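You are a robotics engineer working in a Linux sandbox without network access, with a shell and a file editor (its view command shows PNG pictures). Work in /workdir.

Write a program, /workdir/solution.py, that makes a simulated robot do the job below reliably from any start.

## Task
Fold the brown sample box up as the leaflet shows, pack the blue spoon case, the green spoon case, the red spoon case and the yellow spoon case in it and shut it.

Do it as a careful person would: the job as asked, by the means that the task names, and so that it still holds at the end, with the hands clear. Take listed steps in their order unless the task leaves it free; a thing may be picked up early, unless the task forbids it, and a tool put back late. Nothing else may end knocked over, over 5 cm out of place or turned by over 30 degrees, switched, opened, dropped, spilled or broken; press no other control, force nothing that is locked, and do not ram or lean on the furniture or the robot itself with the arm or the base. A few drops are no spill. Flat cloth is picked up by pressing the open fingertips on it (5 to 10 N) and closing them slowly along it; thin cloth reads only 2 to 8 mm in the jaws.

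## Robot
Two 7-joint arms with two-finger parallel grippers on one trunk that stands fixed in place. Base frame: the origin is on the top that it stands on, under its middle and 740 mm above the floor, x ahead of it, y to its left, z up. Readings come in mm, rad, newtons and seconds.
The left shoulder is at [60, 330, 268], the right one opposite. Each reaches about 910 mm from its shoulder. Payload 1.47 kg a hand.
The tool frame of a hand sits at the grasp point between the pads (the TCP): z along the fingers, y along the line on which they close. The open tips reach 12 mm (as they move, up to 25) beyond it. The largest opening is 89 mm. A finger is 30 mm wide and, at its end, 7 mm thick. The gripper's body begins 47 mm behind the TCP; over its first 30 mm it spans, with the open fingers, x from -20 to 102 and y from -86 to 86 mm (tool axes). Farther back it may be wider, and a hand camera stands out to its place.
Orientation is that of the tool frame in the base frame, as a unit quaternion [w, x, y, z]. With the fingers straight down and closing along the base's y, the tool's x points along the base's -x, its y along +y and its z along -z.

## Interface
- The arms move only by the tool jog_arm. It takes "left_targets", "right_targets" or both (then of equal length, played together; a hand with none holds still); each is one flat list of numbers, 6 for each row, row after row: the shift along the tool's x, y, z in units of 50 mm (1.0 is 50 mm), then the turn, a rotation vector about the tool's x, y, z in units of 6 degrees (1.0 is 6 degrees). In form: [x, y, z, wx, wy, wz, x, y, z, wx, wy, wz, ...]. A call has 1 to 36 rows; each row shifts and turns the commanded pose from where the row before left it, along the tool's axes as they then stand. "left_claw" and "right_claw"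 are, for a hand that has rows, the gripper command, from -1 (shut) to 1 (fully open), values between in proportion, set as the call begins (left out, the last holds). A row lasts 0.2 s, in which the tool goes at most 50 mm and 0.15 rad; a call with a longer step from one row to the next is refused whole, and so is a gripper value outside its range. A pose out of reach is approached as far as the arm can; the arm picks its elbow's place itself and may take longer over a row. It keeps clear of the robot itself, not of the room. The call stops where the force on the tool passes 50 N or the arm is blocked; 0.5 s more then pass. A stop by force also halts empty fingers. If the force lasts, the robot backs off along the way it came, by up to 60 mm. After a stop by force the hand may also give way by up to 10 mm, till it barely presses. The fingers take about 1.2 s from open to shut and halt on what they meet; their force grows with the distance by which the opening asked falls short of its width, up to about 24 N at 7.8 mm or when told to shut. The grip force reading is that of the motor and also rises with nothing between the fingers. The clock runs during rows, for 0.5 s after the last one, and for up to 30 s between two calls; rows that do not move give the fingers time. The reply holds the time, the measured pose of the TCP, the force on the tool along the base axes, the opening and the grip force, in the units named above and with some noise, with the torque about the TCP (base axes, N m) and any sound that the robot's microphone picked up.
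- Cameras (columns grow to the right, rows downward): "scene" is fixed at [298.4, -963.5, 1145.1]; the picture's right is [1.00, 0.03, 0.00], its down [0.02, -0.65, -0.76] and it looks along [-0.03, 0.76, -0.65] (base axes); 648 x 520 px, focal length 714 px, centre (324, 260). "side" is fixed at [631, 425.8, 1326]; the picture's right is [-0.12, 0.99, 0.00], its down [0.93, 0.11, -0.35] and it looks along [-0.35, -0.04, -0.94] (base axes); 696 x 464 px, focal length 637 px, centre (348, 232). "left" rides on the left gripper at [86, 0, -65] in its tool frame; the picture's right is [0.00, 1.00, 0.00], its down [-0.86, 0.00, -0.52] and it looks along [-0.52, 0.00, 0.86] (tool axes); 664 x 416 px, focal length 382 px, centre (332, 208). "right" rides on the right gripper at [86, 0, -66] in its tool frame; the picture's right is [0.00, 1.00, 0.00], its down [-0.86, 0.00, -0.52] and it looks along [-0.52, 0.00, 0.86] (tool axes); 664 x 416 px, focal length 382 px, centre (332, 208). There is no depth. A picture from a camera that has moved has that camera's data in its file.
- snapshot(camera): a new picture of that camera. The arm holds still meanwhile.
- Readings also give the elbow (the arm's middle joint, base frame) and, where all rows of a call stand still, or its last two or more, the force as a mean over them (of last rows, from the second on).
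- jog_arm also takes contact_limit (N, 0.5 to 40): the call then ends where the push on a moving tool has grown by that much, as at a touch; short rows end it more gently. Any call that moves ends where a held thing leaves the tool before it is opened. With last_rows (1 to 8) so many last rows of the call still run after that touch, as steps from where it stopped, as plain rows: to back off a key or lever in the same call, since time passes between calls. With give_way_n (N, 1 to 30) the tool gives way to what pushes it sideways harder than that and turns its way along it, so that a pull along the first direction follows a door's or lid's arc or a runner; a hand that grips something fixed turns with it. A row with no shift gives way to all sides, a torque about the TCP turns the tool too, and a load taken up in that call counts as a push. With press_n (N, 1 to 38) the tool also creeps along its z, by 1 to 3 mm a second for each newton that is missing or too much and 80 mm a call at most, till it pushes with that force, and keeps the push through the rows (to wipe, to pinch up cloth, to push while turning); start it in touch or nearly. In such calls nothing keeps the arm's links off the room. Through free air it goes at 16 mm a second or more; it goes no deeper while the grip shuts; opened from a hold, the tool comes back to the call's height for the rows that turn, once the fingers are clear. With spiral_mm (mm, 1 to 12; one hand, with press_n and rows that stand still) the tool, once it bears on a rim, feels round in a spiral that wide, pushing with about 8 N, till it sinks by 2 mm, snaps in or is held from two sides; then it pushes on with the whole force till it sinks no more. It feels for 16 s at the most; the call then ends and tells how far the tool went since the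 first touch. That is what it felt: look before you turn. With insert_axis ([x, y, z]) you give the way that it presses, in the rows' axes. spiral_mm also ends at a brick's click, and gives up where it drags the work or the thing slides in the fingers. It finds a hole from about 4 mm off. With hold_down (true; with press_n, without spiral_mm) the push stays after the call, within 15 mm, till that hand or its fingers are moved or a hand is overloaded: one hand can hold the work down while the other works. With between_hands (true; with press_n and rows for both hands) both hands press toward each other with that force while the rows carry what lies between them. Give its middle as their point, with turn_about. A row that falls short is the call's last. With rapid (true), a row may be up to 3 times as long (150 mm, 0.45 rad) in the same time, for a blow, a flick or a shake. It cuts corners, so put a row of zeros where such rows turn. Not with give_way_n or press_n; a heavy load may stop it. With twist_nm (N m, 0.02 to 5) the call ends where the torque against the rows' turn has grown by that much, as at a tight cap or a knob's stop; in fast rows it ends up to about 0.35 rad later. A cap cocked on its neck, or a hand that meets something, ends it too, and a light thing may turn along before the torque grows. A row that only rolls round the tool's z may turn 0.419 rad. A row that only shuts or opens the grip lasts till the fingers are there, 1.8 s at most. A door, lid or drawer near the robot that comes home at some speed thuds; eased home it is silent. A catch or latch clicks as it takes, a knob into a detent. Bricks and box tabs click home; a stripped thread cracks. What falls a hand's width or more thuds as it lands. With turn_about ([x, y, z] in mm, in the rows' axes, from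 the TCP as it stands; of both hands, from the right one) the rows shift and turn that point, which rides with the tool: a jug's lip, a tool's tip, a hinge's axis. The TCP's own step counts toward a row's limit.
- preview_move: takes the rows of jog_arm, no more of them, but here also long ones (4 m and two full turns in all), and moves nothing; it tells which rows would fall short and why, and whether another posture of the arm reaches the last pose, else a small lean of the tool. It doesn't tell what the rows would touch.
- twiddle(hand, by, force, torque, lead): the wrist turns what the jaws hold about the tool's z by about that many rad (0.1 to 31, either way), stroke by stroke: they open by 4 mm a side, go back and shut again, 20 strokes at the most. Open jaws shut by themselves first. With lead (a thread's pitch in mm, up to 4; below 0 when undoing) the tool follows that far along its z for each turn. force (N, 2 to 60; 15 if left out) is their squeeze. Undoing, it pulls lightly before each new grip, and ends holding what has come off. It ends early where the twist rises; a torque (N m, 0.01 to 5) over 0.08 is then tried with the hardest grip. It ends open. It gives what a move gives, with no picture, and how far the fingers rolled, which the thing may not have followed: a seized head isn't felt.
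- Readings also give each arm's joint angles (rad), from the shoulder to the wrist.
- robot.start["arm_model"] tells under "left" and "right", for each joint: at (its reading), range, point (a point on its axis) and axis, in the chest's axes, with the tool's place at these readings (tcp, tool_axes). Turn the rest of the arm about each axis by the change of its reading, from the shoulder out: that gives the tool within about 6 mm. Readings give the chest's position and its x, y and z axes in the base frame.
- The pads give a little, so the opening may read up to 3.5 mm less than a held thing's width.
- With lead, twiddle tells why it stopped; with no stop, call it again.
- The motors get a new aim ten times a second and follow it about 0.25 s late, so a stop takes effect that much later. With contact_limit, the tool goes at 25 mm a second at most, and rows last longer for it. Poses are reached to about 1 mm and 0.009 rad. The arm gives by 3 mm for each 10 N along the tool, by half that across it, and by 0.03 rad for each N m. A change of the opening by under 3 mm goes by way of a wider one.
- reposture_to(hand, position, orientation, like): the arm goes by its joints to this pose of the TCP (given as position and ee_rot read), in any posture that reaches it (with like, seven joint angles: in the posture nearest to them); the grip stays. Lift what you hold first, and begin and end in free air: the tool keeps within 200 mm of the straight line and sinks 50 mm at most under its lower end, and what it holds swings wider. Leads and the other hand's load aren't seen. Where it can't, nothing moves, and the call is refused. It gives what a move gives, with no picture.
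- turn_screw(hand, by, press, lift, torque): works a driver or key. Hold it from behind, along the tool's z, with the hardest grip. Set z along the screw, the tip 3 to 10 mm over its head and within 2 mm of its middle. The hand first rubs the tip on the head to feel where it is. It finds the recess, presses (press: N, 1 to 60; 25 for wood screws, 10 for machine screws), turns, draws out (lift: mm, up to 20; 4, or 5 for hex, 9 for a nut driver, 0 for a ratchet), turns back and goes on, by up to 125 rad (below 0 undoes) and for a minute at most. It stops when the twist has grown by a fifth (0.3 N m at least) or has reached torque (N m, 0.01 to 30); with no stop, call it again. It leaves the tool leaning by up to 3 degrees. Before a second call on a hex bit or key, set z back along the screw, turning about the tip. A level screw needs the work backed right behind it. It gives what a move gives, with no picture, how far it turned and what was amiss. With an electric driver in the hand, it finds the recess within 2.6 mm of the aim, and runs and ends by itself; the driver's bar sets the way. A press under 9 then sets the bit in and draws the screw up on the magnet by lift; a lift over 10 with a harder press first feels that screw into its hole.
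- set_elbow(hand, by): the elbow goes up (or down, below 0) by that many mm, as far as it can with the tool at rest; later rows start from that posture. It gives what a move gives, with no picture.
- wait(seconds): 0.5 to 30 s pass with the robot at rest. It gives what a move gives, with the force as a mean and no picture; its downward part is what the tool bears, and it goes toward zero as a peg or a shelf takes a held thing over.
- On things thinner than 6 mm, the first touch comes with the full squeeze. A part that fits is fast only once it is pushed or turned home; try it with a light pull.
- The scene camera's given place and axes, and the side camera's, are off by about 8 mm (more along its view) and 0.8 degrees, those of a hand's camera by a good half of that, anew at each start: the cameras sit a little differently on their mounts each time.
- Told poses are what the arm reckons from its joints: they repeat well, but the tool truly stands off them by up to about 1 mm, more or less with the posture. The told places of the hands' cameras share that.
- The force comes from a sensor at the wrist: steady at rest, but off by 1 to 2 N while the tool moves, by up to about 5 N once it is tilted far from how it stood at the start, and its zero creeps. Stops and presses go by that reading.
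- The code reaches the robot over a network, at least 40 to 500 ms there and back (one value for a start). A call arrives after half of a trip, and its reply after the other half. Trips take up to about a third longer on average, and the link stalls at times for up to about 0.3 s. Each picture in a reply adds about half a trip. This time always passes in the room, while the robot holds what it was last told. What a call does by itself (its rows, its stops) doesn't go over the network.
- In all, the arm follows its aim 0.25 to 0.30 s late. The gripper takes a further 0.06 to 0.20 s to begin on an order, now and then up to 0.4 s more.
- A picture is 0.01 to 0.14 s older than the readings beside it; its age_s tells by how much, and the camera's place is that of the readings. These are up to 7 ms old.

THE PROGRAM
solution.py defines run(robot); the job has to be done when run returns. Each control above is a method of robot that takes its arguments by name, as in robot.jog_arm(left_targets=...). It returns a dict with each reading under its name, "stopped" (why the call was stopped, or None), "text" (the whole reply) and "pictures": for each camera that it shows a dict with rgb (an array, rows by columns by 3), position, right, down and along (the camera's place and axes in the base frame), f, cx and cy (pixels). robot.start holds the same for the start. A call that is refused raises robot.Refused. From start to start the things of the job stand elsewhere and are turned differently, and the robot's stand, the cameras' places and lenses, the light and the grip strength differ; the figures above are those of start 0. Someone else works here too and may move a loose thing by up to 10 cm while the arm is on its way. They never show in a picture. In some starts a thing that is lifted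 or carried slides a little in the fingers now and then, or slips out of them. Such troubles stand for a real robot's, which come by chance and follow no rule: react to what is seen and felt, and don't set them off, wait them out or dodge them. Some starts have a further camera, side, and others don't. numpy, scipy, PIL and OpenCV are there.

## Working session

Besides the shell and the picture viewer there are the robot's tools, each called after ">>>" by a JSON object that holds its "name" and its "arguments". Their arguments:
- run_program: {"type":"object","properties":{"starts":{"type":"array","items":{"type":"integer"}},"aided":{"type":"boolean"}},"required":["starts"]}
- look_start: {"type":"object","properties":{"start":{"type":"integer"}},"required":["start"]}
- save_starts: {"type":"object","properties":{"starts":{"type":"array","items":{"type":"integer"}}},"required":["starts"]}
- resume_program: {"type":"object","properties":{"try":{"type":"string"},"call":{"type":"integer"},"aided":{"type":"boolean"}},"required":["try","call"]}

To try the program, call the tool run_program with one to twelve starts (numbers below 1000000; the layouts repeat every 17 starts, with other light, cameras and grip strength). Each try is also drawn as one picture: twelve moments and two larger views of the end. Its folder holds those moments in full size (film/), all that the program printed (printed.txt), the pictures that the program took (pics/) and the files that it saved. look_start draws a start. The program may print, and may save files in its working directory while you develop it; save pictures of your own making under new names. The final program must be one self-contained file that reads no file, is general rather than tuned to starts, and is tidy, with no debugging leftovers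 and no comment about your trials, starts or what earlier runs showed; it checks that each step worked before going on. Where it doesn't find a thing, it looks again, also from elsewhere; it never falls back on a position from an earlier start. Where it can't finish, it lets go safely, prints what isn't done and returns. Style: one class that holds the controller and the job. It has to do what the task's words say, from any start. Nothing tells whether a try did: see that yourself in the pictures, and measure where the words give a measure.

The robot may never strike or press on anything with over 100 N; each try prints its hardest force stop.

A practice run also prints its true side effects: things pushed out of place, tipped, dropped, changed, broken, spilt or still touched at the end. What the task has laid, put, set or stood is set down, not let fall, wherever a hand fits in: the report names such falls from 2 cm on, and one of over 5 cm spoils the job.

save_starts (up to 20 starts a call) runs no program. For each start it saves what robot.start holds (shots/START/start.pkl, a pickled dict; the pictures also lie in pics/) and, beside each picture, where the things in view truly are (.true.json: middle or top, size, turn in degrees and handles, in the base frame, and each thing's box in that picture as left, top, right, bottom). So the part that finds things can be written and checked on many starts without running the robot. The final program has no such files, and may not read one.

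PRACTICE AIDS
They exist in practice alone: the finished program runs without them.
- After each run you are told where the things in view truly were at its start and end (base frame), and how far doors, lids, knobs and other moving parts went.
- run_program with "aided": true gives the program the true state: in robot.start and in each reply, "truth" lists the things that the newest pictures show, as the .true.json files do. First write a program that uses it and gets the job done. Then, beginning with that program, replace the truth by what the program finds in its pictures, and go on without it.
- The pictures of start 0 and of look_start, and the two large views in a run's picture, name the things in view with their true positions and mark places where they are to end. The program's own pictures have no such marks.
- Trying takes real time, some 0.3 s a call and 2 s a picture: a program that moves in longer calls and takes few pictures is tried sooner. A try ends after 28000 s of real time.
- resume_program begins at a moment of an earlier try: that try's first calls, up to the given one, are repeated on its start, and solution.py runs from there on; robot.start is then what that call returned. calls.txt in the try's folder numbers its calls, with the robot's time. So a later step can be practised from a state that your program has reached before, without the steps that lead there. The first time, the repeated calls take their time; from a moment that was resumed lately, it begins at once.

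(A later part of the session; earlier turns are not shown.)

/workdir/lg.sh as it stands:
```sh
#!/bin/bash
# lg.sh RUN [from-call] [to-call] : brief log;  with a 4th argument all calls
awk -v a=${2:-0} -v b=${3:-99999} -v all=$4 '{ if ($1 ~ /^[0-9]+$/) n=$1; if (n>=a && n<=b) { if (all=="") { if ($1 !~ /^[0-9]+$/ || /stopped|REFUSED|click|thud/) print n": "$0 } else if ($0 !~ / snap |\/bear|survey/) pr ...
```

>>> {"name": "run_program", "arguments": {"starts": [0,1,2,8,12,13], "aided": true}}

```text
start 0: the program ran to its end; ended at 1007 s after 613 calls; force stops 0; side effects: none; picture: runs/064_start0/film.png
truly, at the start (base frame, mm): brown sample box middle [269.0, 130.0, 2.0], turned 102.0 degrees; blue spoon case middle [264.0, 371.0, 14.0], turned 82.0 degrees; brown sample box inside top [267.0, 130.0, 3.0], turned 102.0 degrees; green spoon case middle [282.0, 467.0, 14.0], turned 77.0 degrees; red spoon case middle [191.0, 384.0, 14.0], turned 75.0 degrees; yellow spoon case middle [209.0, 481.0, 14.0], turned 81.0 degrees; brown sample box left front ear middle [384.0, 38.0, 2.0], turned to -0.0 degrees (shut 90.0, open 0.0); brown sample box front wall middle [357.0, 150.0, 2.0], turned to -0.0 degrees (shut 90.0, open 0.0); brown sample box wall top middle [383.0, 156.0, 2.0], turned to -0.0 degrees (shut 90.0, open 0.0); brown sample box inner wall middle [409.0, 161.0, 2.0], turned to -0.0 degrees (shut 90.0, open 0.0); brown sample box left side middle [293.0, 18.0, 2.0], turned to 0.0 degrees (shut 90.0, open 0.0); blue t-shirt middle [19.0, 701.0, 22.0], its own corners (two of the hem, then the upper outer ends) [[-140.0, 810.0, 40.0], [129.0, 801.0, 34.0], [176.0, 678.0, 20.0], [-119.0, 655.0, 36.0]], the middle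 of its top edge [54.0, 576.0, 44.0], 23% lying open; laundry basket middle [15.0, 700.0, 25.0], turned 90.0 degrees; brown sample box left back ear middle [206.0, -1.0, 2.0], turned to 0.0 degrees (shut 90.0, open 0.0); brown sample box right front ear middle [334.0, 263.0, 2.0], turned to -0.0 degrees (shut 90.0, open 0.0); brown sample box back wall middle [180.0, 111.0, 2.0], turned to -0.0 degrees (shut 90.0, open 0.0)
truly, at the end (base frame, mm): brown sample box middle [307.0, 224.0, 2.0], turned -174.0 degrees; blue spoon case middle [269.0, 182.0, 13.0], turned 5.0 degrees; brown sample box inside top [307.0, 222.0, 3.0], turned -174.0 degrees; green spoon case middle [354.0, 192.0, 13.0], turned 6.0 degrees; red spoon case middle [254.0, 243.0, 13.0], turned 6.0 degrees; yellow spoon case middle [348.0, 254.0, 13.0], turned 6.0 degrees; brown sample box lid flap middle [312.0, 169.0, 167.0], turned to 50.1 degrees (shut 90.0, open 0.0); brown sample box left lid wing middle [404.0, 167.0, 97.0], turned to 77.8 degrees (shut 90.0, open 0.0); brown sample box lid middle [315.0, 140.0, 98.0], turned to 51.3 degrees (shut 90.0, open 0.0); brown sample box left side middle [398.0, 233.0, 25.0], turned to 89.0 degrees (shut 90.0, open 0.0); brown sample box left front ear middle [363.0, 294.0, 26.0], turned to 89.6 degrees (shut 90.0, open 0.0); brown sample box left back ear middle [378.0, 167.0, 25.0], turned to 88.5 degrees (shut 90.0, open 0.0); brown sample box wall top middle [300.0, 287.0, 49.0], turned to 85.9 degrees (shut 90.0, open 0.0); brown sample box inner wall middle [301.0, 284.0, 26.0], turned to 93.2 degrees (shut 90.0, open 0.0); brown sample box front wall middle [300.0, 291.0, 25.0], turned to 89.4 degrees (shut 90.0, open 0.0); brown sample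 box right lid wing middle [225.0, 149.0, 97.0], turned to 82.5 degrees (shut 90.0, open 0.0)
truly, parts that move: brown sample box left front ear turns from 90 (shut) to 0 (open) degrees: -0 at the start, -59.1 to 159 on the way, 89.6 at the end; brown sample box front wall turns from 90 (shut) to 0 (open) degrees: -0 at the start, -0 to 90.6 on the way, 89.4 at the end; brown sample box wall top turns from 90 (shut) to 0 (open) degrees: -0 at the start, -0 to 98.7 on the way, 85.9 at the end; brown sample box inner wall turns from 90 (shut) to 0 (open) degrees: -0 at the start, -6.4 to 109 on the way, 93.2 at the end; brown sample box left side turns from 90 (shut) to 0 (open) degrees: 0 at the start, 0 to 156.2 on the way, 89 at the end; brown sample box left back ear turns from 90 (shut) to 0 (open) degrees: 0 at the start, -59 to 154.4 on the way, 88.5 at the end; brown sample box right front ear turns from 90 (shut) to 0 (open) degrees: -0 at the start, -56 to 157.6 on the way, 89.6 at the end; brown sample box back wall turns from 90 (shut) to 0 (open) degrees: -0 at the start, -0.6 to 90.6 on the way, 50.3 at the end
Trying the left side again: stopped in row 4 (right hand): the force on the tool changed by as much as was asked; the commanded pose now lies on the row's line, as far along as the tool got.
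Trying the lid again: the box is not where it was.
Trying the lid again: the right hand finds nothing to press on.
Not done: lid (the box is nowhere to be seen).

start 1: the program ran to its end; ended at 1479 s after 765 calls; force stops 0; side effects: none; picture: runs/064_start1/film.png
truly, at the start (base frame, mm): brown sample box middle [200.0, 258.0, 2.0], turned 99.0 degrees; blue spoon case middle [324.0, 514.0, 14.0], turned 88.0 degrees; brown sample box inside top [198.0, 258.0, 3.0], turned 99.0 degrees; green spoon case middle [334.0, 611.0, 14.0], turned 83.0 degrees; red spoon case middle [251.0, 521.0, 14.0], turned 81.0 degrees; yellow spoon case middle [260.0, 618.0, 14.0], turned 87.0 degrees; blue t-shirt middle [19.0, 751.0, 22.0], its own corners (two of the hem, then the upper outer ends) [[-140.0, 860.0, 40.0], [130.0, 851.0, 34.0], [176.0, 728.0, 20.0], [-119.0, 705.0, 36.0]], the middle of its top edge [54.0, 626.0, 44.0], 23% lying open; laundry basket middle [15.0, 750.0, 25.0], turned 90.0 degrees; brown sample box left front ear middle [310.0, 160.0, 2.0], turned to -0.0 degrees (shut 90.0, open 0.0); brown sample box left side middle [219.0, 145.0, 2.0], turned to 0.0 degrees (shut 90.0, open 0.0); brown sample box inner wall middle [342.0, 282.0, 2.0], turned to 0.0 degrees (shut 90.0, open 0.0); brown sample box wall top middle [316.0, 277.0, 2.0], turned to -0.0 degrees (shut 90.0, open 0.0); brown sample box front wall middle [289.0, 273.0, 2.0], turned to -0.0 degrees (shut 90.0, open 0.0); steel tray middle [292.0, 566.0, 6.0], turned 85.0 degrees
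truly, at the end (base frame, mm): brown sample box middle [288.0, 37.0, 2.0], turned -172.0 degrees; blue spoon case middle [327.0, 67.0, 13.0], turned -172.0 degrees; brown sample box inside top [288.0, 35.0, 3.0], turned -172.0 degrees; green spoon case middle [251.0, -5.0, 13.0], turned -172.0 degrees; red spoon case middle [247.0, 55.0, 13.0], turned -173.0 degrees; yellow spoon case middle [333.0, 10.0, 13.0], turned 8.0 degrees; brown sample box lid middle [309.0, -107.0, 63.0], turned to 48.3 degrees (shut 90.0, open 0.0); brown sample box lid flap middle [312.0, -127.0, 131.0], turned to 66.7 degrees (shut 90.0, open 0.0); brown sample box right back ear middle [232.0, -36.0, 25.0], turned to 88.8 degrees (shut 90.0, open 0.0); brown sample box left back ear middle [362.0, -16.0, 25.0], turned to 91.1 degrees (shut 90.0, open 0.0); brown sample box back wall middle [301.0, -52.0, 6.0], turned to 10.3 degrees (shut 90.0, open 0.0); brown sample box right lid wing middle [219.0, -106.0, 74.0], turned to 81.9 degrees (shut 90.0, open 0.0); brown sample box left lid wing middle [395.0, -80.0, 74.0], turned to 82.3 degrees (shut 90.0, open 0.0); brown sample box wall top middle [279.0, 100.0, 49.0], turned to 87.6 degrees (shut 90.0, open 0.0); brown sample box right side middle [197.0, 23.0, 25.0], turned to 89.1 degrees (shut 90.0, open 0.0); brown sample box left side middle [379.0, 50.0, 25.0], turned to 89.0 degrees (shut 90.0, open 0.0)
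truly, parts that move: brown sample box left front ear turns from 90 (shut) to 0 (open) degrees: -0 at the start, -47.2 to 158.4 on the way, 89.6 at the end; brown sample box left side turns from 90 (shut) to 0 (open) degrees: 0 at the start, -0.1 to 152.8 on the way, 89 at the end; brown sample box inner wall turns from 90 (shut) to 0 (open) degrees: 0 at the start, -5 to 109.1 on the way, 91.5 at the end; brown sample box wall top turns from 90 (shut) to 0 (open) degrees: -0 at the start, -0 to 98.5 on the way, 87.6 at the end; brown sample box front wall turns from 90 (shut) to 0 (open) degrees: -0 at the start, -0 to 90.6 on the way, 89.4 at the end; brown sample box left back ear turns from 90 (shut) to 0 (open) degrees: 0 at the start, -47.1 to 154.2 on the way, 91.1 at the end; brown sample box left lid wing turns from 90 (shut) to 0 (open) degrees: 0 at the start, 0 to 159.1 on the way, 82.3 at the end; brown sample box back wall turns from 90 (shut) to 0 (open) degrees: -0 at the start, -0.3 to 90.6 on the way, 10.3 at the end
Trying the blue again: the blue case is not where it was.
Trying the blue again: the blue case is not where it was.
Trying the green again: the green case is not where it was.
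Trying the green again: the green case is not where it was.
Trying the red again: the red case is not where it was.
Trying the red again: the red case is not where it was.
Trying the yellow again: the yellow case is not where it was.
Trying the lid again: the lid stands at only 60 degrees.
Trying the lid again: the box is nowhere to be seen.
Trying the lid again: the box is not where it was.
Trying the lid again: the right hand has not got the card.
Trying the lid again: the right hand has not got the card.
Trying the lid again: the right hand has not got the card.
Trying the lid again: the right hand has not got the card.
Not done: lid (the right hand has not got the card).

start 2: the program ran to its end; ended at 1239 s after 745 calls; force stops 0; side effects: none; picture: runs/064_start2/film.png
truly, at the start (base frame, mm): brown sample box middle [252.0, -396.0, 2.0], turned -25.0 degrees; blue spoon case middle [480.0, -476.0, 14.0], turned -114.0 degrees; brown sample box inside top [252.0, -395.0, 3.0], turned -25.0 degrees; green spoon case middle [435.0, -563.0, 14.0], turned -119.0 degrees; red spoon case middle [546.0, -510.0, 14.0], turned -121.0 degrees; yellow spoon case middle [501.0, -597.0, 14.0], turned -115.0 degrees; box leaflet middle [589.0, -83.0, 133.0], turned -46.0 degrees; brown sample box lid flap middle [359.0, -164.0, 2.0], turned to 0.0 degrees (shut 90.0, open 0.0); brown sample box right side middle [356.0, -445.0, 2.0], turned to 0.0 degrees (shut 90.0, open 0.0); brown sample box right front ear middle [317.0, -529.0, 2.0], turned to -0.0 degrees (shut 90.0, open 0.0); brown sample box lid middle [325.0, -237.0, 2.0], turned to -0.0 degrees (shut 90.0, open 0.0); brown sample box left lid wing middle [232.0, -191.0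, 2.0], turned to 0.0 degrees (shut 90.0, open 0.0); steel tray middle [490.0, -537.0, 6.0], turned -117.0 degrees; brown sample box right back ear middle [394.0, -363.0, 2.0], turned to 0.0 degrees (shut 90.0, open 0.0); brown sample box right lid wing middle [421.0, -279.0, 2.0], turned to 0.0 degrees (shut 90.0, open 0.0); brown sample box front wall middle [214.0, -478.0, 2.0], turned to -0.0 degrees (shut 90.0, open 0.0)
truly, at the end (base frame, mm): brown sample box middle [304.0, -239.0, 2.0], turned 167.0 degrees; blue spoon case middle [341.0, -278.0, 13.0], turned 167.0 degrees; brown sample box inside top [304.0, -241.0, 3.0], turned 167.0 degrees; green spoon case middle [353.0, -224.0, 13.0], turned 167.0 degrees; red spoon case middle [258.0, -261.0, 13.0], turned 167.0 degrees; yellow spoon case middle [269.0, -206.0, 13.0], turned 167.0 degrees; brown sample box wall top middle [319.0, -177.0, 49.0], turned to 84.4 degrees (shut 90.0, open 0.0); brown sample box inner wall middle [318.0, -181.0, 26.0], turned to 94.7 degrees (shut 90.0, open 0.0); brown sample box front wall middle [319.0, -174.0, 25.0], turned to 89.4 degrees (shut 90.0, open 0.0); brown sample box lid flap middle [248.0, -487.0, 10.0], turned to 25.1 degrees (shut 90.0, open 0.0); brown sample box left front ear middle [380.0, -191.0, 26.0], turned to 89.6 degrees (shut 90.0, open 0.0); brown sample box right front ear middle [257.0, -163.0, 26.0], turned to 89.6 degrees (shut 90.0, open 0.0); brown sample box left side middle [394.0, -260.0, 25.0], turned to 88.9 degrees (shut 90.0, open 0.0); brown sample box lid middle [265.0, -410.0, 2.0], turned to -0.0 degrees (shut 90.0, open 0.0); brown sample box right side middle [215.0, -219.0, 25.0], turned to 88.9 degrees (shut 90.0,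 open 0.0); brown sample box left lid wing middle [351.0, -432.0, 19.0], turned to 85.0 degrees (shut 90.0, open 0.0)
truly, parts that move: brown sample box lid flap turns from 90 (shut) to 0 (open) degrees: 0 at the start, 0 to 129.1 on the way, 25.1 at the end; brown sample box right side turns from 90 (shut) to 0 (open) degrees: 0 at the start, 0 to 146.5 on the way, 88.9 at the end; brown sample box right front ear turns from 90 (shut) to 0 (open) degrees: -0 at the start, -26.3 to 153.1 on the way, 89.6 at the end; brown sample box lid turns from 90 (shut) to 0 (open) degrees: -0 at the start, -0.3 to 2.5 on the way, -0 at the end; brown sample box left lid wing turns from 90 (shut) to 0 (open) degrees: 0 at the start, 0 to 165.2 on the way, 85 at the end; brown sample box right back ear turns from 90 (shut) to 0 (open) degrees: 0 at the start, -26.2 to 151 on the way, 82.5 at the end; brown sample box right lid wing turns from 90 (shut) to 0 (open) degrees: 0 at the start, 0 to 164.5 on the way, 84.4 at the end; brown sample box front wall turns from 90 (shut) to 0 (open) degrees: -0 at the start, -0 to 89.9 on the way, 89.4 at the end
Trying the back wall again: stopped in row 15 (right hand): the force on the tool changed by as much as was asked; the commanded pose now lies on the row's line, as far along as the tool got.
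Trying the back wall again: the right hand has not got the card.
Trying the back wall again: the right hand has not got the card.
Trying the back wall again: the right hand has not got the card.
Trying the back wall again: the right hand has not got the card.
Trying the back wall again: the right hand has not got the card.
Trying the back wall again: the right hand has not got the card.
Not done: back wall, lid (the right hand has not got the card).

start 8: the program ran to its end; ended at 183 s after 128 calls; force stops 0; side effects: none; picture: runs/064_start8/film.png
truly, at the start (base frame, mm): brown sample box middle [64.0, -163.0, 2.0], turned -86.0 degrees; blue spoon case middle [104.0, -537.0, 14.0], turned 0.0 degrees; brown sample box inside top [66.0, -163.0, 3.0], turned -86.0 degrees; green spoon case middle [201.0, -542.0, 14.0], turned -5.0 degrees; red spoon case middle [108.0, -463.0, 14.0], turned -7.0 degrees; yellow spoon case middle [206.0, -469.0, 14.0], turned -1.0 degrees; box leaflet middle [492.0, -116.0, 133.0], turned -74.0 degrees; brown sample box lid flap middle [319.0, -145.0, 2.0], turned to 0.0 degrees (shut 90.0, open 0.0); brown sample box left lid wing middle [234.0, -46.0, 2.0], turned to 0.0 degrees (shut 90.0, open 0.0); brown sample box lid middle [239.0, -150.0, 2.0], turned to -0.0 degrees (shut 90.0, open 0.0); brown sample box right lid wing middle [249.0, -254.0, 2.0], turned to 0.0 degrees (shut 90.0, open 0.0); blue t-shirt middle [281.0, -750.0, 22.0], its own corners (two of the hem, then the upper outer ends) [[441.0, -860.0, 40.0], [171.0, -851.0, 34.0], [124.0, -728.0, 20.0], [419.0, -704.0, 36.0]], the middle of its top edge [247.0, -626.0, 44.0], 23% lying open; laundry basket middle [285.0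, -750.0, 25.0], turned -90.0 degrees; brown sample box back wall middle [154.0, -157.0, 2.0], turned to -0.0 degrees (shut 90.0, open 0.0); brown sample box left back ear middle [145.0, -42.0, 2.0], turned to 0.0 degrees (shut 90.0, open 0.0); steel tray middle [155.0, -503.0, 6.0], turned -3.0 degrees
truly, at the end (base frame, mm): brown sample box middle [62.0, -166.0, 2.0], turned -85.0 degrees; blue spoon case middle [104.0, -537.0, 14.0], turned 0.0 degrees; brown sample box inside top [64.0, -166.0, 3.0], turned -85.0 degrees; green spoon case middle [201.0, -542.0, 14.0], turned -5.0 degrees; red spoon case middle [108.0, -463.0, 14.0], turned -7.0 degrees; yellow spoon case middle [206.0, -469.0, 14.0], turned -1.0 degrees; brown sample box back wall middle [152.0, -159.0, 2.0], turned to -0.0 degrees (shut 90.0, open 0.0); brown sample box lid middle [237.0, -151.0, 2.0], turned to 0.0 degrees (shut 90.0, open 0.0); brown sample box left back ear middle [142.0, -44.0, 2.0], turned to 0.0 degrees (shut 90.0, open 0.0); brown sample box left lid wing middle [231.0, -47.0, 2.0], turned to 0.8 degrees (shut 90.0, open 0.0); brown sample box lid flap middle [307.0, -146.0, 18.0], turned to 61.7 degrees (shut 90.0, open 0.0); brown sample box left side middle [53.0, -51.0, 2.0], turned to 0.0 degrees (shut 90.0, open 0.0); brown sample box right back ear middle [161.0, -273.0, 2.0], turned to -0.0 degrees (shut 90.0, open 0.0); brown sample box right lid wing middle [248.0, -255.0, 2.0], turned to 0.2 degrees (shut 90.0, open 0.0); brown sample box right side middle [72.0, -281.0, 2.0], turned to -0.0 degrees (shut 90.0, open 0.0); brown sample box front wall middle [-28.0, -174.0, 2.0], turned to 0.0 degrees (shut 90.0, open 0.0)
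truly, parts that move: brown sample box lid flap turns from 90 (shut) to 0 (open) degrees: 0 at the start, 0 to 122.5 on the way, 61.7 at the end; brown sample box left lid wing turns from 90 (shut) to 0 (open) degrees: 0 at the start, 0 to 0.8 on the way, 0.8 at the end; brown sample box lid turns from 90 (shut) to 0 (open) degrees: -0 at the start, -0 to 2.9 on the way, 0 at the end; brown sample box right lid wing turns from 90 (shut) to 0 (open) degrees: 0 at the start, 0 to 0.2 on the way, 0.2 at the end; brown sample box back wall turns from 90 (shut) to 0 (open) degrees: -0 at the start, -0.2 to -0 on the way, -0 at the end; brown sample box left back ear turns from 90 (shut) to 0 (open) degrees: 0 at the start, 0 to 0 on the way, 0 at the end; brown sample box right back ear turns from 90 (shut) to 0 (open) degrees: 0 at the start, 0 to 0 on the way, -0 at the end; brown sample box left side turns from 90 (shut) to 0 (open) degrees: 0 at the start, 0 to 0 on the way, 0 at the end
Trying the left side again: there is no place for the box where the left side can be reached.
Trying the left side again: there is no place for the box where the left side can be reached.
Trying the left side again: there is no place for the box where the left side can be reached.
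Trying the left side again: there is no place for the box where the left side can be reached.
Trying the left side again: there is no place for the box where the left side can be reached.
Trying the left side again: there is no place for the box where the left side can be reached.
Trying the left side again: there is no place for the box where the left side can be reached.
Not done: left side, right side, left front ear, left back ear, right front ear, right back ear, front wall, left wing, right wing, blue, green, red, yellow, back wall, lid (there is no place for the box where the left side can be reached).

start 12: the program ran to its end; ended at 179 s after 127 calls; force stops 0; side effects: none; picture: runs/064_start12/film.png
truly, at the start (base frame, mm): brown sample box middle [161.0, 144.0, 2.0], turned -99.0 degrees; blue spoon case middle [214.0, -73.0, 14.0], turned -96.0 degrees; brown sample box inside top [163.0, 143.0, 3.0], turned -99.0 degrees; green spoon case middle [198.0, -170.0, 14.0], turned -101.0 degrees; red spoon case middle [287.0, -85.0, 14.0], turned -103.0 degrees; yellow spoon case middle [271.0, -181.0, 14.0], turned -97.0 degrees; box leaflet middle [559.0, 183.0, 133.0], turned -82.0 degrees; brown sample box lid flap middle [413.0, 102.0, 2.0], turned to 0.0 degrees (shut 90.0, open 0.0); brown sample box lid middle [334.0, 115.0, 2.0], turned to -0.0 degrees (shut 90.0, open 0.0); brown sample box left lid wing middle [354.0, 218.0, 2.0], turned to 0.0 degrees (shut 90.0, open 0.0); brown sample box right lid wing middle [319.0, 11.0, 2.0], turned to 0.0 degrees (shut 90.0, open 0.0); brown sample box back wall middle [250.0, 129.0, 2.0], turned to -0.0 degrees (shut 90.0, open 0.0); brown sample box left back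 ear middle [268.0, 242.0, 2.0], turned to 0.0 degrees (shut 90.0, open 0.0); brown sample box right back ear middle [230.0, 16.0, 2.0], turned to 0.0 degrees (shut 90.0, open 0.0); steel tray middle [243.0, -127.0, 6.0], turned -99.0 degrees; blue t-shirt middle [331.0, -400.0, 22.0], its own corners (two of the hem, then the upper outer ends) [[491.0, -510.0, 40.0], [221.0, -501.0, 34.0], [174.0, -378.0, 20.0], [469.0, -354.0, 36.0]], the middle of its top edge [296.0, -276.0, 44.0], 23% lying open
truly, at the end (base frame, mm): brown sample box middle [161.0, 143.0, 2.0], turned -100.0 degrees; blue spoon case middle [214.0, -73.0, 14.0], turned -96.0 degrees; brown sample box inside top [162.0, 143.0, 3.0], turned -100.0 degrees; green spoon case middle [198.0, -170.0, 14.0], turned -101.0 degrees; red spoon case middle [287.0, -85.0, 14.0], turned -103.0 degrees; yellow spoon case middle [271.0, -181.0, 14.0], turned -97.0 degrees; brown sample box back wall middle [250.0, 128.0, 2.0], turned to -0.0 degrees (shut 90.0, open 0.0); brown sample box lid middle [333.0, 114.0, 2.0], turned to 0.0 degrees (shut 90.0, open 0.0); brown sample box right back ear middle [230.0, 15.0, 2.0], turned to 0.0 degrees (shut 90.0, open 0.0); brown sample box right lid wing middle [319.0, 11.0, 2.0], turned to 0.5 degrees (shut 90.0, open 0.0); brown sample box lid flap middle [402.0, 103.0, 19.0], turned to 63.1 degrees (shut 90.0, open 0.0); brown sample box right side middle [142.0, 29.0, 2.0], turned to 0.0 degrees (shut 90.0, open 0.0); brown sample box left back ear middle [268.0, 242.0, 2.0], turned to -0.0 degrees (shut 90.0, open 0.0); brown sample box left lid wing middle [354.0, 217.0, 2.0], turned to 0.2 degrees (shut 90.0, open 0.0); brown sample box left side middle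 [180.0, 257.0, 2.0], turned to -0.0 degrees (shut 90.0, open 0.0); brown sample box front wall middle [71.0, 158.0, 2.0], turned to 0.0 degrees (shut 90.0, open 0.0)
truly, parts that move: brown sample box lid flap turns from 90 (shut) to 0 (open) degrees: 0 at the start, 0 to 124.8 on the way, 63.1 at the end; brown sample box lid turns from 90 (shut) to 0 (open) degrees: -0 at the start, -0 to 2.1 on the way, 0 at the end; brown sample box left lid wing turns from 90 (shut) to 0 (open) degrees: 0 at the start, 0 to 0.2 on the way, 0.2 at the end; brown sample box right lid wing turns from 90 (shut) to 0 (open) degrees: 0 at the start, 0 to 0.5 on the way, 0.5 at the end; brown sample box back wall turns from 90 (shut) to 0 (open) degrees: -0 at the start, -0.2 to -0 on the way, -0 at the end; brown sample box left back ear turns from 90 (shut) to 0 (open) degrees: 0 at the start, 0 to 0 on the way, -0 at the end; brown sample box right back ear turns from 90 (shut) to 0 (open) degrees: 0 at the start, 0 to 0 on the way, 0 at the end; brown sample box right side turns from 90 (shut) to 0 (open) degrees: 0 at the start, 0 to 0 on the way, 0 at the end
Trying the left side again: there is no place for the box where the left side can be reached.
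Trying the left side again: there is no place for the box where the left side can be reached.
Trying the left side again: there is no place for the box where the left side can be reached.
Trying the left side again: there is no place for the box where the left side can be reached.
Trying the left side again: there is no place for the box where the left side can be reached.
Trying the left side again: there is no place for the box where the left side can be reached.
Trying the left side again: there is no place for the box where the left side can be reached.
Not done: left side, right side, left front ear, left back ear, right front ear, right back ear, front wall, left wing, right wing, blue, green, red, yellow, back wall, lid (there is no place for the box where the left side can be reached).

start 13: the program ran to its end; ended at 1487 s after 905 calls; force stops 1, the hardest at 55 N; side effects: none; picture: runs/064_start13/film.png
truly, at the start (base frame, mm): brown sample box middle [200.0, 125.0, 2.0], turned 108.0 degrees; blue spoon case middle [218.0, 490.0, 14.0], turned -87.0 degrees; brown sample box inside top [198.0, 124.0, 3.0], turned 108.0 degrees; green spoon case middle [217.0, 392.0, 14.0], turned -92.0 degrees; red spoon case middle [292.0, 490.0, 14.0], turned -94.0 degrees; yellow spoon case middle [291.0, 392.0, 14.0], turned -88.0 degrees; blue t-shirt middle [-31.0, 651.0, 22.0], its own corners (two of the hem, then the upper outer ends) [[-190.0, 760.0, 40.0], [80.0, 751.0, 34.0], [126.0, 628.0, 20.0], [-169.0, 605.0, 36.0]], the middle of its top edge [4.0, 526.0, 44.0], 23% lying open; laundry basket middle [-35.0, 650.0, 25.0], turned 90.0 degrees; brown sample box left front ear middle [323.0, 44.0, 2.0], turned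 to -0.0 degrees (shut 90.0, open 0.0); brown sample box inner wall middle [336.0, 169.0, 2.0], turned to -0.0 degrees (shut 90.0, open 0.0); brown sample box wall top middle [311.0, 161.0, 2.0], turned to -0.0 degrees (shut 90.0, open 0.0); brown sample box front wall middle [286.0, 153.0, 2.0], turned to -0.0 degrees (shut 90.0, open 0.0); brown sample box left side middle [235.0, 15.0, 2.0], turned to 0.0 degrees (shut 90.0, open 0.0); steel tray middle [255.0, 441.0, 6.0], turned -90.0 degrees
truly, at the end (base frame, mm): brown sample box middle [181.0, -154.0, 2.0], turned 32.0 degrees; blue spoon case middle [218.0, 490.0, 14.0], turned -87.0 degrees; brown sample box inside top [180.0, -153.0, 3.0], turned 32.0 degrees; green spoon case middle [217.0, 392.0, 14.0], turned -92.0 degrees; red spoon case middle [292.0, 490.0, 14.0], turned -94.0 degrees; yellow spoon case middle [291.0, 392.0, 14.0], turned -88.0 degrees; brown sample box inner wall middle [234.0, -238.0, 40.0], turned to 82.2 degrees (shut 90.0, open 0.0); brown sample box left back ear middle [79.0, -139.0, 34.0], turned to 81.3 degrees (shut 90.0, open 0.0); brown sample box right front ear middle [281.0, -170.0, 35.0], turned to 81.5 degrees (shut 90.0, open 0.0); brown sample box left side middle [95.0, -209.0, 23.0], turned to 64.3 degrees (shut 90.0, open 0.0); brown sample box wall top middle [241.0, -249.0, 20.0], turned to 29.6 degrees (shut 90.0, open 0.0); brown sample box front wall middle [228.0, -229.0, 10.0], turned to 20.2 degrees (shut 90.0, open 0.0); brown sample box left front ear middle [153.0, -252.0, 35.0], turned to 80.6 degrees (shut 90.0, open 0.0); brown sample box right side middle [266.0, -99.0, 23.0], turned to 64.2 degrees (shut 90.0, open 0.0); brown sample box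 back wall middle [132.0, -78.0, 2.0], turned to 0.0 degrees (shut 90.0, open 0.0); brown sample box right back ear middle [213.0, -59.0, 34.0], turned to 90.8 degrees (shut 90.0, open 0.0)
truly, parts that move: brown sample box left front ear turns from 90 (shut) to 0 (open) degrees: -0 at the start, -53.6 to 157.3 on the way, 80.6 at the end; brown sample box inner wall turns from 90 (shut) to 0 (open) degrees: -0 at the start, -1 to 137.6 on the way, 82.2 at the end; brown sample box wall top turns from 90 (shut) to 0 (open) degrees: -0 at the start, -0 to 57.3 on the way, 29.6 at the end; brown sample box front wall turns from 90 (shut) to 0 (open) degrees: -0 at the start, -0.1 to 91.1 on the way, 20.2 at the end; brown sample box left side turns from 90 (shut) to 0 (open) degrees: 0 at the start, 0 to 154.6 on the way, 64.3 at the end; brown sample box right front ear turns from 90 (shut) to 0 (open) degrees: -0 at the start, -67.3 to 158.6 on the way, 81.5 at the end; brown sample box right side turns from 90 (shut) to 0 (open) degrees: 0 at the start, -0.1 to 158.6 on the way, 64.2 at the end; brown sample box back wall turns from 90 (shut) to 0 (open) degrees: -0 at the start, -0.4 to 0.3 on the way, 0 at the end
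as asked; the commanded pose now lies on the row's line, as far along as the tool got.
Trying the right side again: stopped in row 1 (right hand): the force on the tool changed by as much as was asked; the commanded pose now lies on the row's line, as far along as the tool got.
Trying the right side again: stopped in row 1 (right hand): the force on the tool changed by as much as was asked; the commanded pose now lies on the row's line, as far along as the tool got.
Trying the right side again: stopped in row 5 (left hand): the force on the tool changed by as much as was asked; the commanded pose now lies on the row's line, as far along as the tool got.
Trying the left side again: stopped in row 4 (right hand): the force on the tool changed by as much as was asked; the commanded pose now lies on the row's line, as far along as the tool got.
Trying the left side again: stopped in row 2 (right hand): the force on the tool changed by as much as was asked; the commanded pose now lies on the row's line, as far along as the tool got.
Trying the left side again: stopped in row 6 (right hand): the force on the tool changed by as much as was asked; the commanded pose now lies on the row's line, as far along as the tool got.
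Trying the flap again: stopped in row 2 (left hand): the force on the tool changed by as much as was asked; the commanded pose now lies on the row's line, as far along as the tool got.
Trying the right side again: stopped in row 4 (right hand): the force on the tool changed by as much as was asked; the commanded pose now lies on the row's line, as far along as the tool got.
Trying the right side again: stopped in row 5 (right hand): the force on the tool changed by as much as was asked; the commanded pose now lies on the row's line, as far along as the tool got.
Trying the front wall again: the front wall is 31 mm thick.
Trying the front wall again: the left hand finds nothing to press on.
Trying the front wall again: stopped in row 3 (right hand): the force on the tool passed its limit at 55 N (the readings are from after the stop); the commanded pose is now the measured one.
Trying the front wall again: the left hand stayed 29 mm short of its aim.
Trying the front wall again: the front wall is 3 mm thick.
Trying the front wall again: the front wall is 3 mm thick.
Trying the front wall again: the front wall is 3 mm thick.
Not done: front wall, left wing, right wing, flap, blue, green, red, yellow, back wall, lid (the front wall is 3 mm thick).
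```

```bash
cd /workdir; grep -n '== STEP' runs/064_start0/log.txt | tail -8; n=$(grep '== STEP lid' runs/064_start0/log.txt | head -1 | awk '{print $5}'); ./lg.sh 064_start0 $((n-3)) $((n+36)) 1
```

```text
477:== STEP flap call 377 try 0 t 590 real 1032
514:== STEP blue call 407 try 0 t 637 real 1111
533:== STEP green call 421 try 0 t 660 real 1149
553:== STEP red call 436 try 0 t 686 real 1186
573:== STEP yellow call 451 try 0 t 713 real 1225
593:== STEP back wall call 466 try 0 t 739 real 1261
652:== STEP lid call 513 try 0 t 828 real 1421
698:== STEP lid call 551 try 1 t 895 real 1531
510 826s jog raise_back/settle/overlook L [64.7 1.6 269.3] F[-0.2 0. 0.1] g23.8 
511 828s jog raise_back/settle/overlook R [-253.4 0.2 270.4] F[-0. -0.2 -0.4] g0.0 
 FIT 0.92 [321. 92. 93.8] LS=90 LFE=90 LBE=90 RS=90 RFE=90 RBE=90 FW=90 WT=90 IW=90 LW=89 RW=83 FL=61 BW=36 LID=3
 TRU ERR [0.8 -2. -0.2] tilt 0 LS=89 LBE=82 LFE=90 LW=82 FW=89 LID=1 WT=88 RS=89 RBE=87 FL=64 RW=83 RFE=90 IW=91
== STEP lid call 513 try 0 t 828 real 1421
514 830s jog shut_lid/begin/grip L [62.8 1.1 269.2] F[-0.1 0.3 0.] g0.0 R [-254.9 -1. 270.7] F[-0. -0.4 -0.2] g0.0 
515 831s rep shut_lid/begin/travel R [-276.7 0. 124.7] F[0.5 -0. -0.3] g0.0 
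516 833s rep shut_lid/begin/travel L [100.5 0.3 124.8] F[0.2 -0.1 0.4] g0.0 
 FIT 0.53 [320.9 93.9 94.9] LS=90 LFE=90 LBE=90 RS=90 RFE=90 RBE=90 FW=90 WT=90 IW=90 LW=89 RW=83 FL=61 BW=37 LID=1
 TRU ERR [2.7 -2.1 0.9] tilt 0 LS=89 LBE=82 LFE=90 LW=82 FW=89 LID=1 WT=88 RS=89 RBE=87 FL=64 RW=83 RFE=90 IW=91
519 837s jog shut_lid/grip L [98.5 -1.6 124.7] F[0.1 -0.1 0.3] g79.9 R [-278.5 5.2 124.8] F[0.4 -0.3 -0.4] g84.5 
520 838s jog shut_lid/descend L [100.8 -0.4 124.8] F[0.3 -0.3 0.7] g79.9 
521 842s jog shut_lid/descend L [101. 0.2 42.4] F[0.1 0.1 -0.7] g79.9 
522 843s jog shut_lid L [88.3 0.1 42.9] F[-0.2 0. -0.4] g79.9 
523 844s jog shut_lid/descend R [-275.2 0.1 124.5] F[0.1 -0.2 -0.3] g84.5 
524 848s jog shut_lid/descend R [-274.9 -0.7 43.1] F[0.1 -0.1 0.3] g84.5 
525 855s jog shut_lid R [-71.5 -0.6 95.5] F[-1.9 0.2 1.5] g84.8 
526 858s jog shut_lid R [-38.5 -0.5 71.4] F[-1.9 0.4 1.3] g85.1 
527 859s jog shut_lid L [103.4 0.5 77.3] F[0.1 -0.1 0.] g79.9 
528 862s jog shut_lid L [73.6 0.7 74.9] F[3.3 -1.1 -3.] g79.9 r F[-0.7 1.3 8.] 
529 864s jog shut_lid l F[2.9 -0.5 -2.9] R [-37.9 -2.5 66.4] F[-1.6 -0.7 10.4] g85.5 
530 867s jog shut_lid L [110.4 0.1 93.3] F[-0.4 -0.1 -0.6] g79.9 
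531 869s jog shut_lid R [-38.5 -0.3 55.7] F[0.7 -0.3 3.] g84.5 
532 870s jog shut_lid R [-38.4 -0.5 50.8] F[1.2 -0. 2.6] g84.5 
533 871s jog shut_lid R [-38.3 -0.6 46.7] F[0.2 0.4 3.] g84.5 
534 872s jog shut_lid R [-37.7 -0.6 45.5] F[0.2 1. 4.8] g84.8 
541 885s wai shut_lid r F[-0.1 1.5 12.5] 
542 888s jog shut_lid R [-40.4 -1. 46.3] F[0.6 0.3 2.4] g84.8 
543 890s jog shut_lid R [-61.1 -0.6 85.6] F[-0.1 -0.3 0.2] g84.2 
544 891s jog shut_lid/settle/let_go L [113.9 0.2 102.5] F[0.1 0.1 -0.4] g79.9 R [-66.6 0. 94.4] F[-0.5 -0.3 0.1] g84.2 
545 892s jog settle/let_go/rise L [113.6 0.1 124.8] F[0. 0.2 -0.7] g79.9 R [-66.7 -0.1 125.3] F[-0.1 -0.3 0.2] g84.2 
546 893s jog shut_lid/settle/overlook R [-66.6 0.4 270.7] F[0. 0.2 0.] g84.2 
 FIT 0.37 [319.7 98.9 94.8] LS=90 LFE=90 LBE=90 RS=90 RFE=90 RBE=90 FW=90 WT=90 IW=90 LW=89 RW=82 FL=46 BW=72 LID=40
 TRU ERR [-14.2 -0.5 -0.2] tilt 0 LS=89 LBE=82 LFE=90 LW=82 FW=89 LID=52 WT=88 RS=89 RBE=87 FL=52 RW=83 RFE=90 IW=91
!! TROUBLE lid the box is not where it was
549 895s jog locate/overlook 
```

```bash
cd /workdir; ls runs | sed -n '30,45p' | tr '\n' ' '; ls runs/038*; tail -45 runs/038*/printed.txt | cut -c1-230
```

```text
031_start10 032_start10 033_start10 034_start10 035_start10 036_start10 037_start10 038_start10 039_start0 039_start12 039_start2 039_start3 039_start4 039_start8 040_start0 040_start12 calls.txt
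film
film.png
pics
printed.txt
solution.py
  T start [270.0, -11.0, 2.0] -163.0 tilt 0 BW=90 LID=90 WT=81 FW=90 IW=98 FL=90 LW=88 RW=88 LS=89 RS=89 LFE=90
     BW 91 LID 90 end [56.7 46.5]
r [-40.1  -0.2  39. ] err [ 0.1 -0.   0.6] F [0.1 0.5 2.8] gap 84.4 H-0 
  T down [270.0, -11.0, 2.0] -163.0 tilt 0 BW=90 LID=90 WT=81 FW=90 IW=98 FL=90 LW=88 RW=88 LS=89 RS=89 LFE=90
     BW 91 LID 90 end [56.6 46.3]
[]
r [-40.1  -0.2  37.8] err [ 0.1 -0.   0.4] F [-0.   0.5  2.9] gap 84.4 H-0 
  T down [270.0, -11.0, 2.0] -163.0 tilt 0 BW=90 LID=91 WT=81 FW=90 IW=98 FL=89 LW=88 RW=88 LS=89 RS=89 LFE=90
     BW 91 LID 91 end [56.6 44.4]
[]
r [-40.   -0.4  36.8] err [ 0.2 -0.3  0.4] F [0.2 0.6 2.7] gap 84.8 H-0 
  T down [270.0, -11.0, 2.0] -163.0 tilt 0 BW=90 LID=92 WT=81 FW=90 IW=98 FL=88 LW=88 RW=88 LS=89 RS=89 LFE=90
     BW 91 LID 92 end [56.6 42.5]
[]
r [-40.   -0.2  36. ] err [ 0.2 -0.1  0.6] F [-0.1  0.9  3.7] gap 84.4 H-0 
  T down [270.0, -11.0, 2.0] -163.0 tilt 0 BW=90 LID=93 WT=81 FW=90 IW=98 FL=88 LW=88 RW=88 LS=90 RS=90 LFE=90
     BW 91 LID 93 end [56.6 40.5]
[]
r [-40.1  -0.2  35.5] err [ 0.1 -0.   1.1] F [-1.2  1.8  6.9] gap 85.2 H-0 
  T down [270.0, -11.0, 2.0] -163.0 tilt 0 BW=90 LID=93 WT=81 FW=90 IW=98 FL=88 LW=88 RW=88 LS=90 RS=90 LFE=90
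     BW 91 LID 93 end [56.6 40.5]
[]
r [-40.3  -0.3  35.3] err [-0.1 -0.2  1.9] F [0.1 0.5 7.2] gap 85.2 H-0 
  T down [270.0, -11.0, 2.0] -163.0 tilt 0 BW=90 LID=93 WT=81 FW=90 IW=98 FL=88 LW=88 RW=88 LS=90 RS=90 LFE=90
     BW 91 LID 93 end [56.6 40.5]
[]
r [-40.4  -0.3  34.9] err [-0.2 -0.2  2.5] F [-0.6  1.4  9.8] gap 86.0 H-0 
  T down [270.0, -11.0, 2.0] -163.0 tilt 0 BW=90 LID=93 WT=81 FW=90 IW=98 FL=88 LW=88 RW=88 LS=90 RS=90 LFE=90
     BW 91 LID 93 end [56.5 40.5]
[]
r [-40.6  -0.2  34.3] err [-0.4 -0.1  2.9] F [-1.2  2.5 13. ] gap 86.8 H-0 
  T down [270.0, -11.0, 2.0] -163.0 tilt 0 BW=90 LID=93 WT=81 FW=90 IW=98 FL=87 LW=88 RW=88 LS=90 RS=90 LFE=90
     BW 91 LID 93 end [56.5 40.5]
[]
r [-43.2  -0.4  45.7] err [-1.  -0.2 -0.7] F [ 0.3 -0.2  0.4] gap 84.0 H-0 
  T up [270.0, -11.0, 2.0] -163.0 tilt 0 BW=87 LID=91 WT=81 FL=89 FW=90 IW=98 LW=88 RW=88 LS=90 RS=90 LFE=90
     BW 87 LID 91 end [53.7 52.8]
r [-53.2   0.6  65.3] err [-1.   0.7 -1.1] F [-0.1 -0.2  0.4] gap 84.0 H-0 
  T free [270.0, -11.0, 2.0] -163.0 tilt 0 BW=87 LID=91 WT=81 FL=89 FW=90 IW=98 LFE=90 RW=88 LW=88 RS=90 LS=90
     BW 87 LID 91 end [53.7 52.8]
```

```bash
cd /workdir; tail -42 runs/038*/solution.py | cut -c1-200; ./lg.sh 064_start1 | grep -A3 -E 'settle|STEP (lid|back)' | head -0; n=$(grep '== STEP lid' runs/064_start1/log.txt | head -1 | awk '{print $5}'); ./lg.sh 064_start1 $((n+12)) $((n+36)) 1
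```

```text
    P=[]
    for a in np.linspace(-45,a1,18):
        c=np.array([r*cd(a),r*sd(a)]); nrm=np.array([sd(a),-cd(a)])
        c=c+nrm*(1.5+15*abs(nrm[0])+12*abs(nrm[1]))
        P.append((su*(63.5+c[0]),sv*(91.5-c[1])))
    b.go(h,[b.tip((*P[0],70),D,x),b.tip((*P[0],16),D,x)],say=False)
    b.go(h,[b.tip((*p,16),D,x) for p in P],still=1); truth(b,(h,),'held')
    b.go(h,[b.tip((*p,16),D,x) for p in P[-2:-10:-2]]+[b.tip((*P[-8],70),D,x)],say=False); truth(b,(h,),'free')
def unhold(b):
    h=b.holder; b.rel(h,[0,0,8],say=False); b.holder=None; b.cmd[h]=b.pose(h); b.rel(h,[0,0,70],say=False)
def lidstate(b,cams,tag):
    T=truth(b,cams,tag); t=T.get('brown sample box lid')
    if not t: return None
    c=b.Rb.T@(np.array(t['centre'])-b.O); L=t['now']
    bw=np.degrees(np.arctan2(c[2]-1.5,-(c[0]+66.5))-np.arctan2(61*sd(L),47+61*cd(L)))
    e=np.array([-66.5-47*cd(bw)-122.5*cd(bw+L),1.5+47*sd(bw)+122.5*sd(bw+L)])
    print('     BW %.0f LID %.0f end'%(bw,L),e); return bw,L,e
def must(b,h):
    if b.last['stopped'] or np.linalg.norm(b.pose(h)[0]-b.cmd[h][0])>6: raise SystemError('short')
def carry(b,h,O1,y1,f):
    O0=b.O.copy(); y0=b.T['brown sample box']['yaw']%360; W=[]
    for t in np.linspace(0,1,8)[1:]:
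        b.O=O0+(np.array(O1)-O0)*t; b.Rb=rot([0,0,1],y0+(y1-y0)*t-90); W.append(f())
    b.go(h,W); must(b,h)
def Q(b,t,lid=None,lam=30,r=80,g=84):
    lid=t if lid is None else lid
    C=np.array([-66.5-47*cd(t),0,1.5+47*sd(t)]); d=np.array([-cd(t+lid),0,sd(t+lid)]); o=np.array([-sd(t+lid),0,-cd(t+lid)])
    z=np.array([sd(lam),0,-cd(lam)]); n=np.array([cd(lam),0,sd(lam)])
    w=np.clip((t+lid-60)/50,0,1)
    return b.tip((1-w)*(C+122.5*d+z*27-n*12)+w*(C+(r+6)*d+1.5*o-6.5*n),z,[0,-1,0],L=tipz(g),dy=-g/2)
def E(b,lid,u=3.5,lam=30,g=84):
    return b.tip((u,0,48.5+((u+66.5)*cd(lid)+1.5)/sd(lid)),[sd(lam),0,-cd(lam)],[0,-1,0],L=tipz(g),dy=-g/2)
def run(robot):
    b=B(robot); h='right'
    lidstate(b,('scene','left'),'start')
    for i in range(8):
        b.rel(h,[0,0,-1],step=.5); lidstate(b,('left',),'down')
        print([l for l in b.last['text'].split('\n') if not l.startswith(('left','right','chest','time','stops'))])
        if b.F(h)[2]>15: break
    b.last=robot.wait(seconds=5)
    b.rel(h,[-2,0,15],step=2); lidstate(b,('left','right'),'up')
    b.rel(h,[-10,0,20],step=6); lidstate(b,('left','right','scene'),'free')
630 1219s jog shut_lid R [-72.8 -0.6 93.9] F[-2.1 -0.6 1.4] g84.0 
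631 1222s jog shut_lid R [-40.2 -0.8 69.7] F[-2.3 -0.3 1.2] g84.3 
632 1224s jog shut_lid L [103.5 0.3 77.2] F[0.3 -0.1 -0.1] g79.9 
633 1227s jog shut_lid L [73.5 0.6 74.7] F[3.4 -1.2 -3.2] g79.6 r F[-1.4 1.6 8.1] 
634 1229s jog shut_lid R [-39.3 -2.8 62.2] F[-0.7 -1. 3.7] g86.0 
635 1232s jog shut_lid L [110.2 -0.1 92.7] F[0.1 -0.1 -0.2] g79.9 
636 1234s jog shut_lid R [-39.2 -1. 53.8] F[-0.2 0.3 2.2] g85.3 
637 1236s jog shut_lid R [-39.3 -0.8 49.] F[0. 0.3 2.3] g85.3 
638 1237s jog shut_lid R [-39.2 -1.1 46.4] F[0.9 0.9 4.] g85.7 
639 1239s jog shut_lid R [-39. -1.2 44.8] F[0.7 1.1 5.1] g85.7 
646 1252s wai shut_lid r F[-2.2 2.9 12.3] 
647 1254s jog shut_lid R [-41.8 -0.9 44.8] F[-1.2 0.4 0.9] g84.7 
648 1257s jog shut_lid R [-62.6 -0.7 84.9] F[-0.5 0.4 -0.2] g84.3 
649 1258s jog shut_lid/settle/let_go L [113.8 -0.1 102.5] F[0.2 -0.1 -0.5] g79.9 R [-66.8 -0.7 94.1] F[-0.7 0.3 0.4] g84.7 
650 1259s jog settle/let_go/rise L [113.7 -0.8 124.3] F[0. 0. -0.3] g79.9 R [-67.6 -0.5 123.2] F[-0.6 0.4 -0.4] g84.3 
651 1261s jog shut_lid/settle/overlook L [113.5 -0.1 269.1] F[0.6 -0.5 0.] g79.9 
652 1263s jog shut_lid/settle/overlook R [-68.4 -1. 268.6] F[-0.5 0.6 -0.3] g84.3 
 FIT 0.66 [293.8 109.6 459.1] LS=90 LFE=90 LBE=90 RS=90 RFE=90 RBE=90 FW=90 WT=90 IW=90 LW=89 RW=85 FL=63 BW=68 LID=60
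 TRU ERR [1.6 -0.1 0.1] tilt 0 LS=89 LFE=90 LBE=84 LW=83 FW=89 BW=70 WT=88 IW=91 LID=58 RS=89 RBE=89 RFE=90 RW=84 FL=51
!! TROUBLE lid the lid stands at only 60 degrees
```

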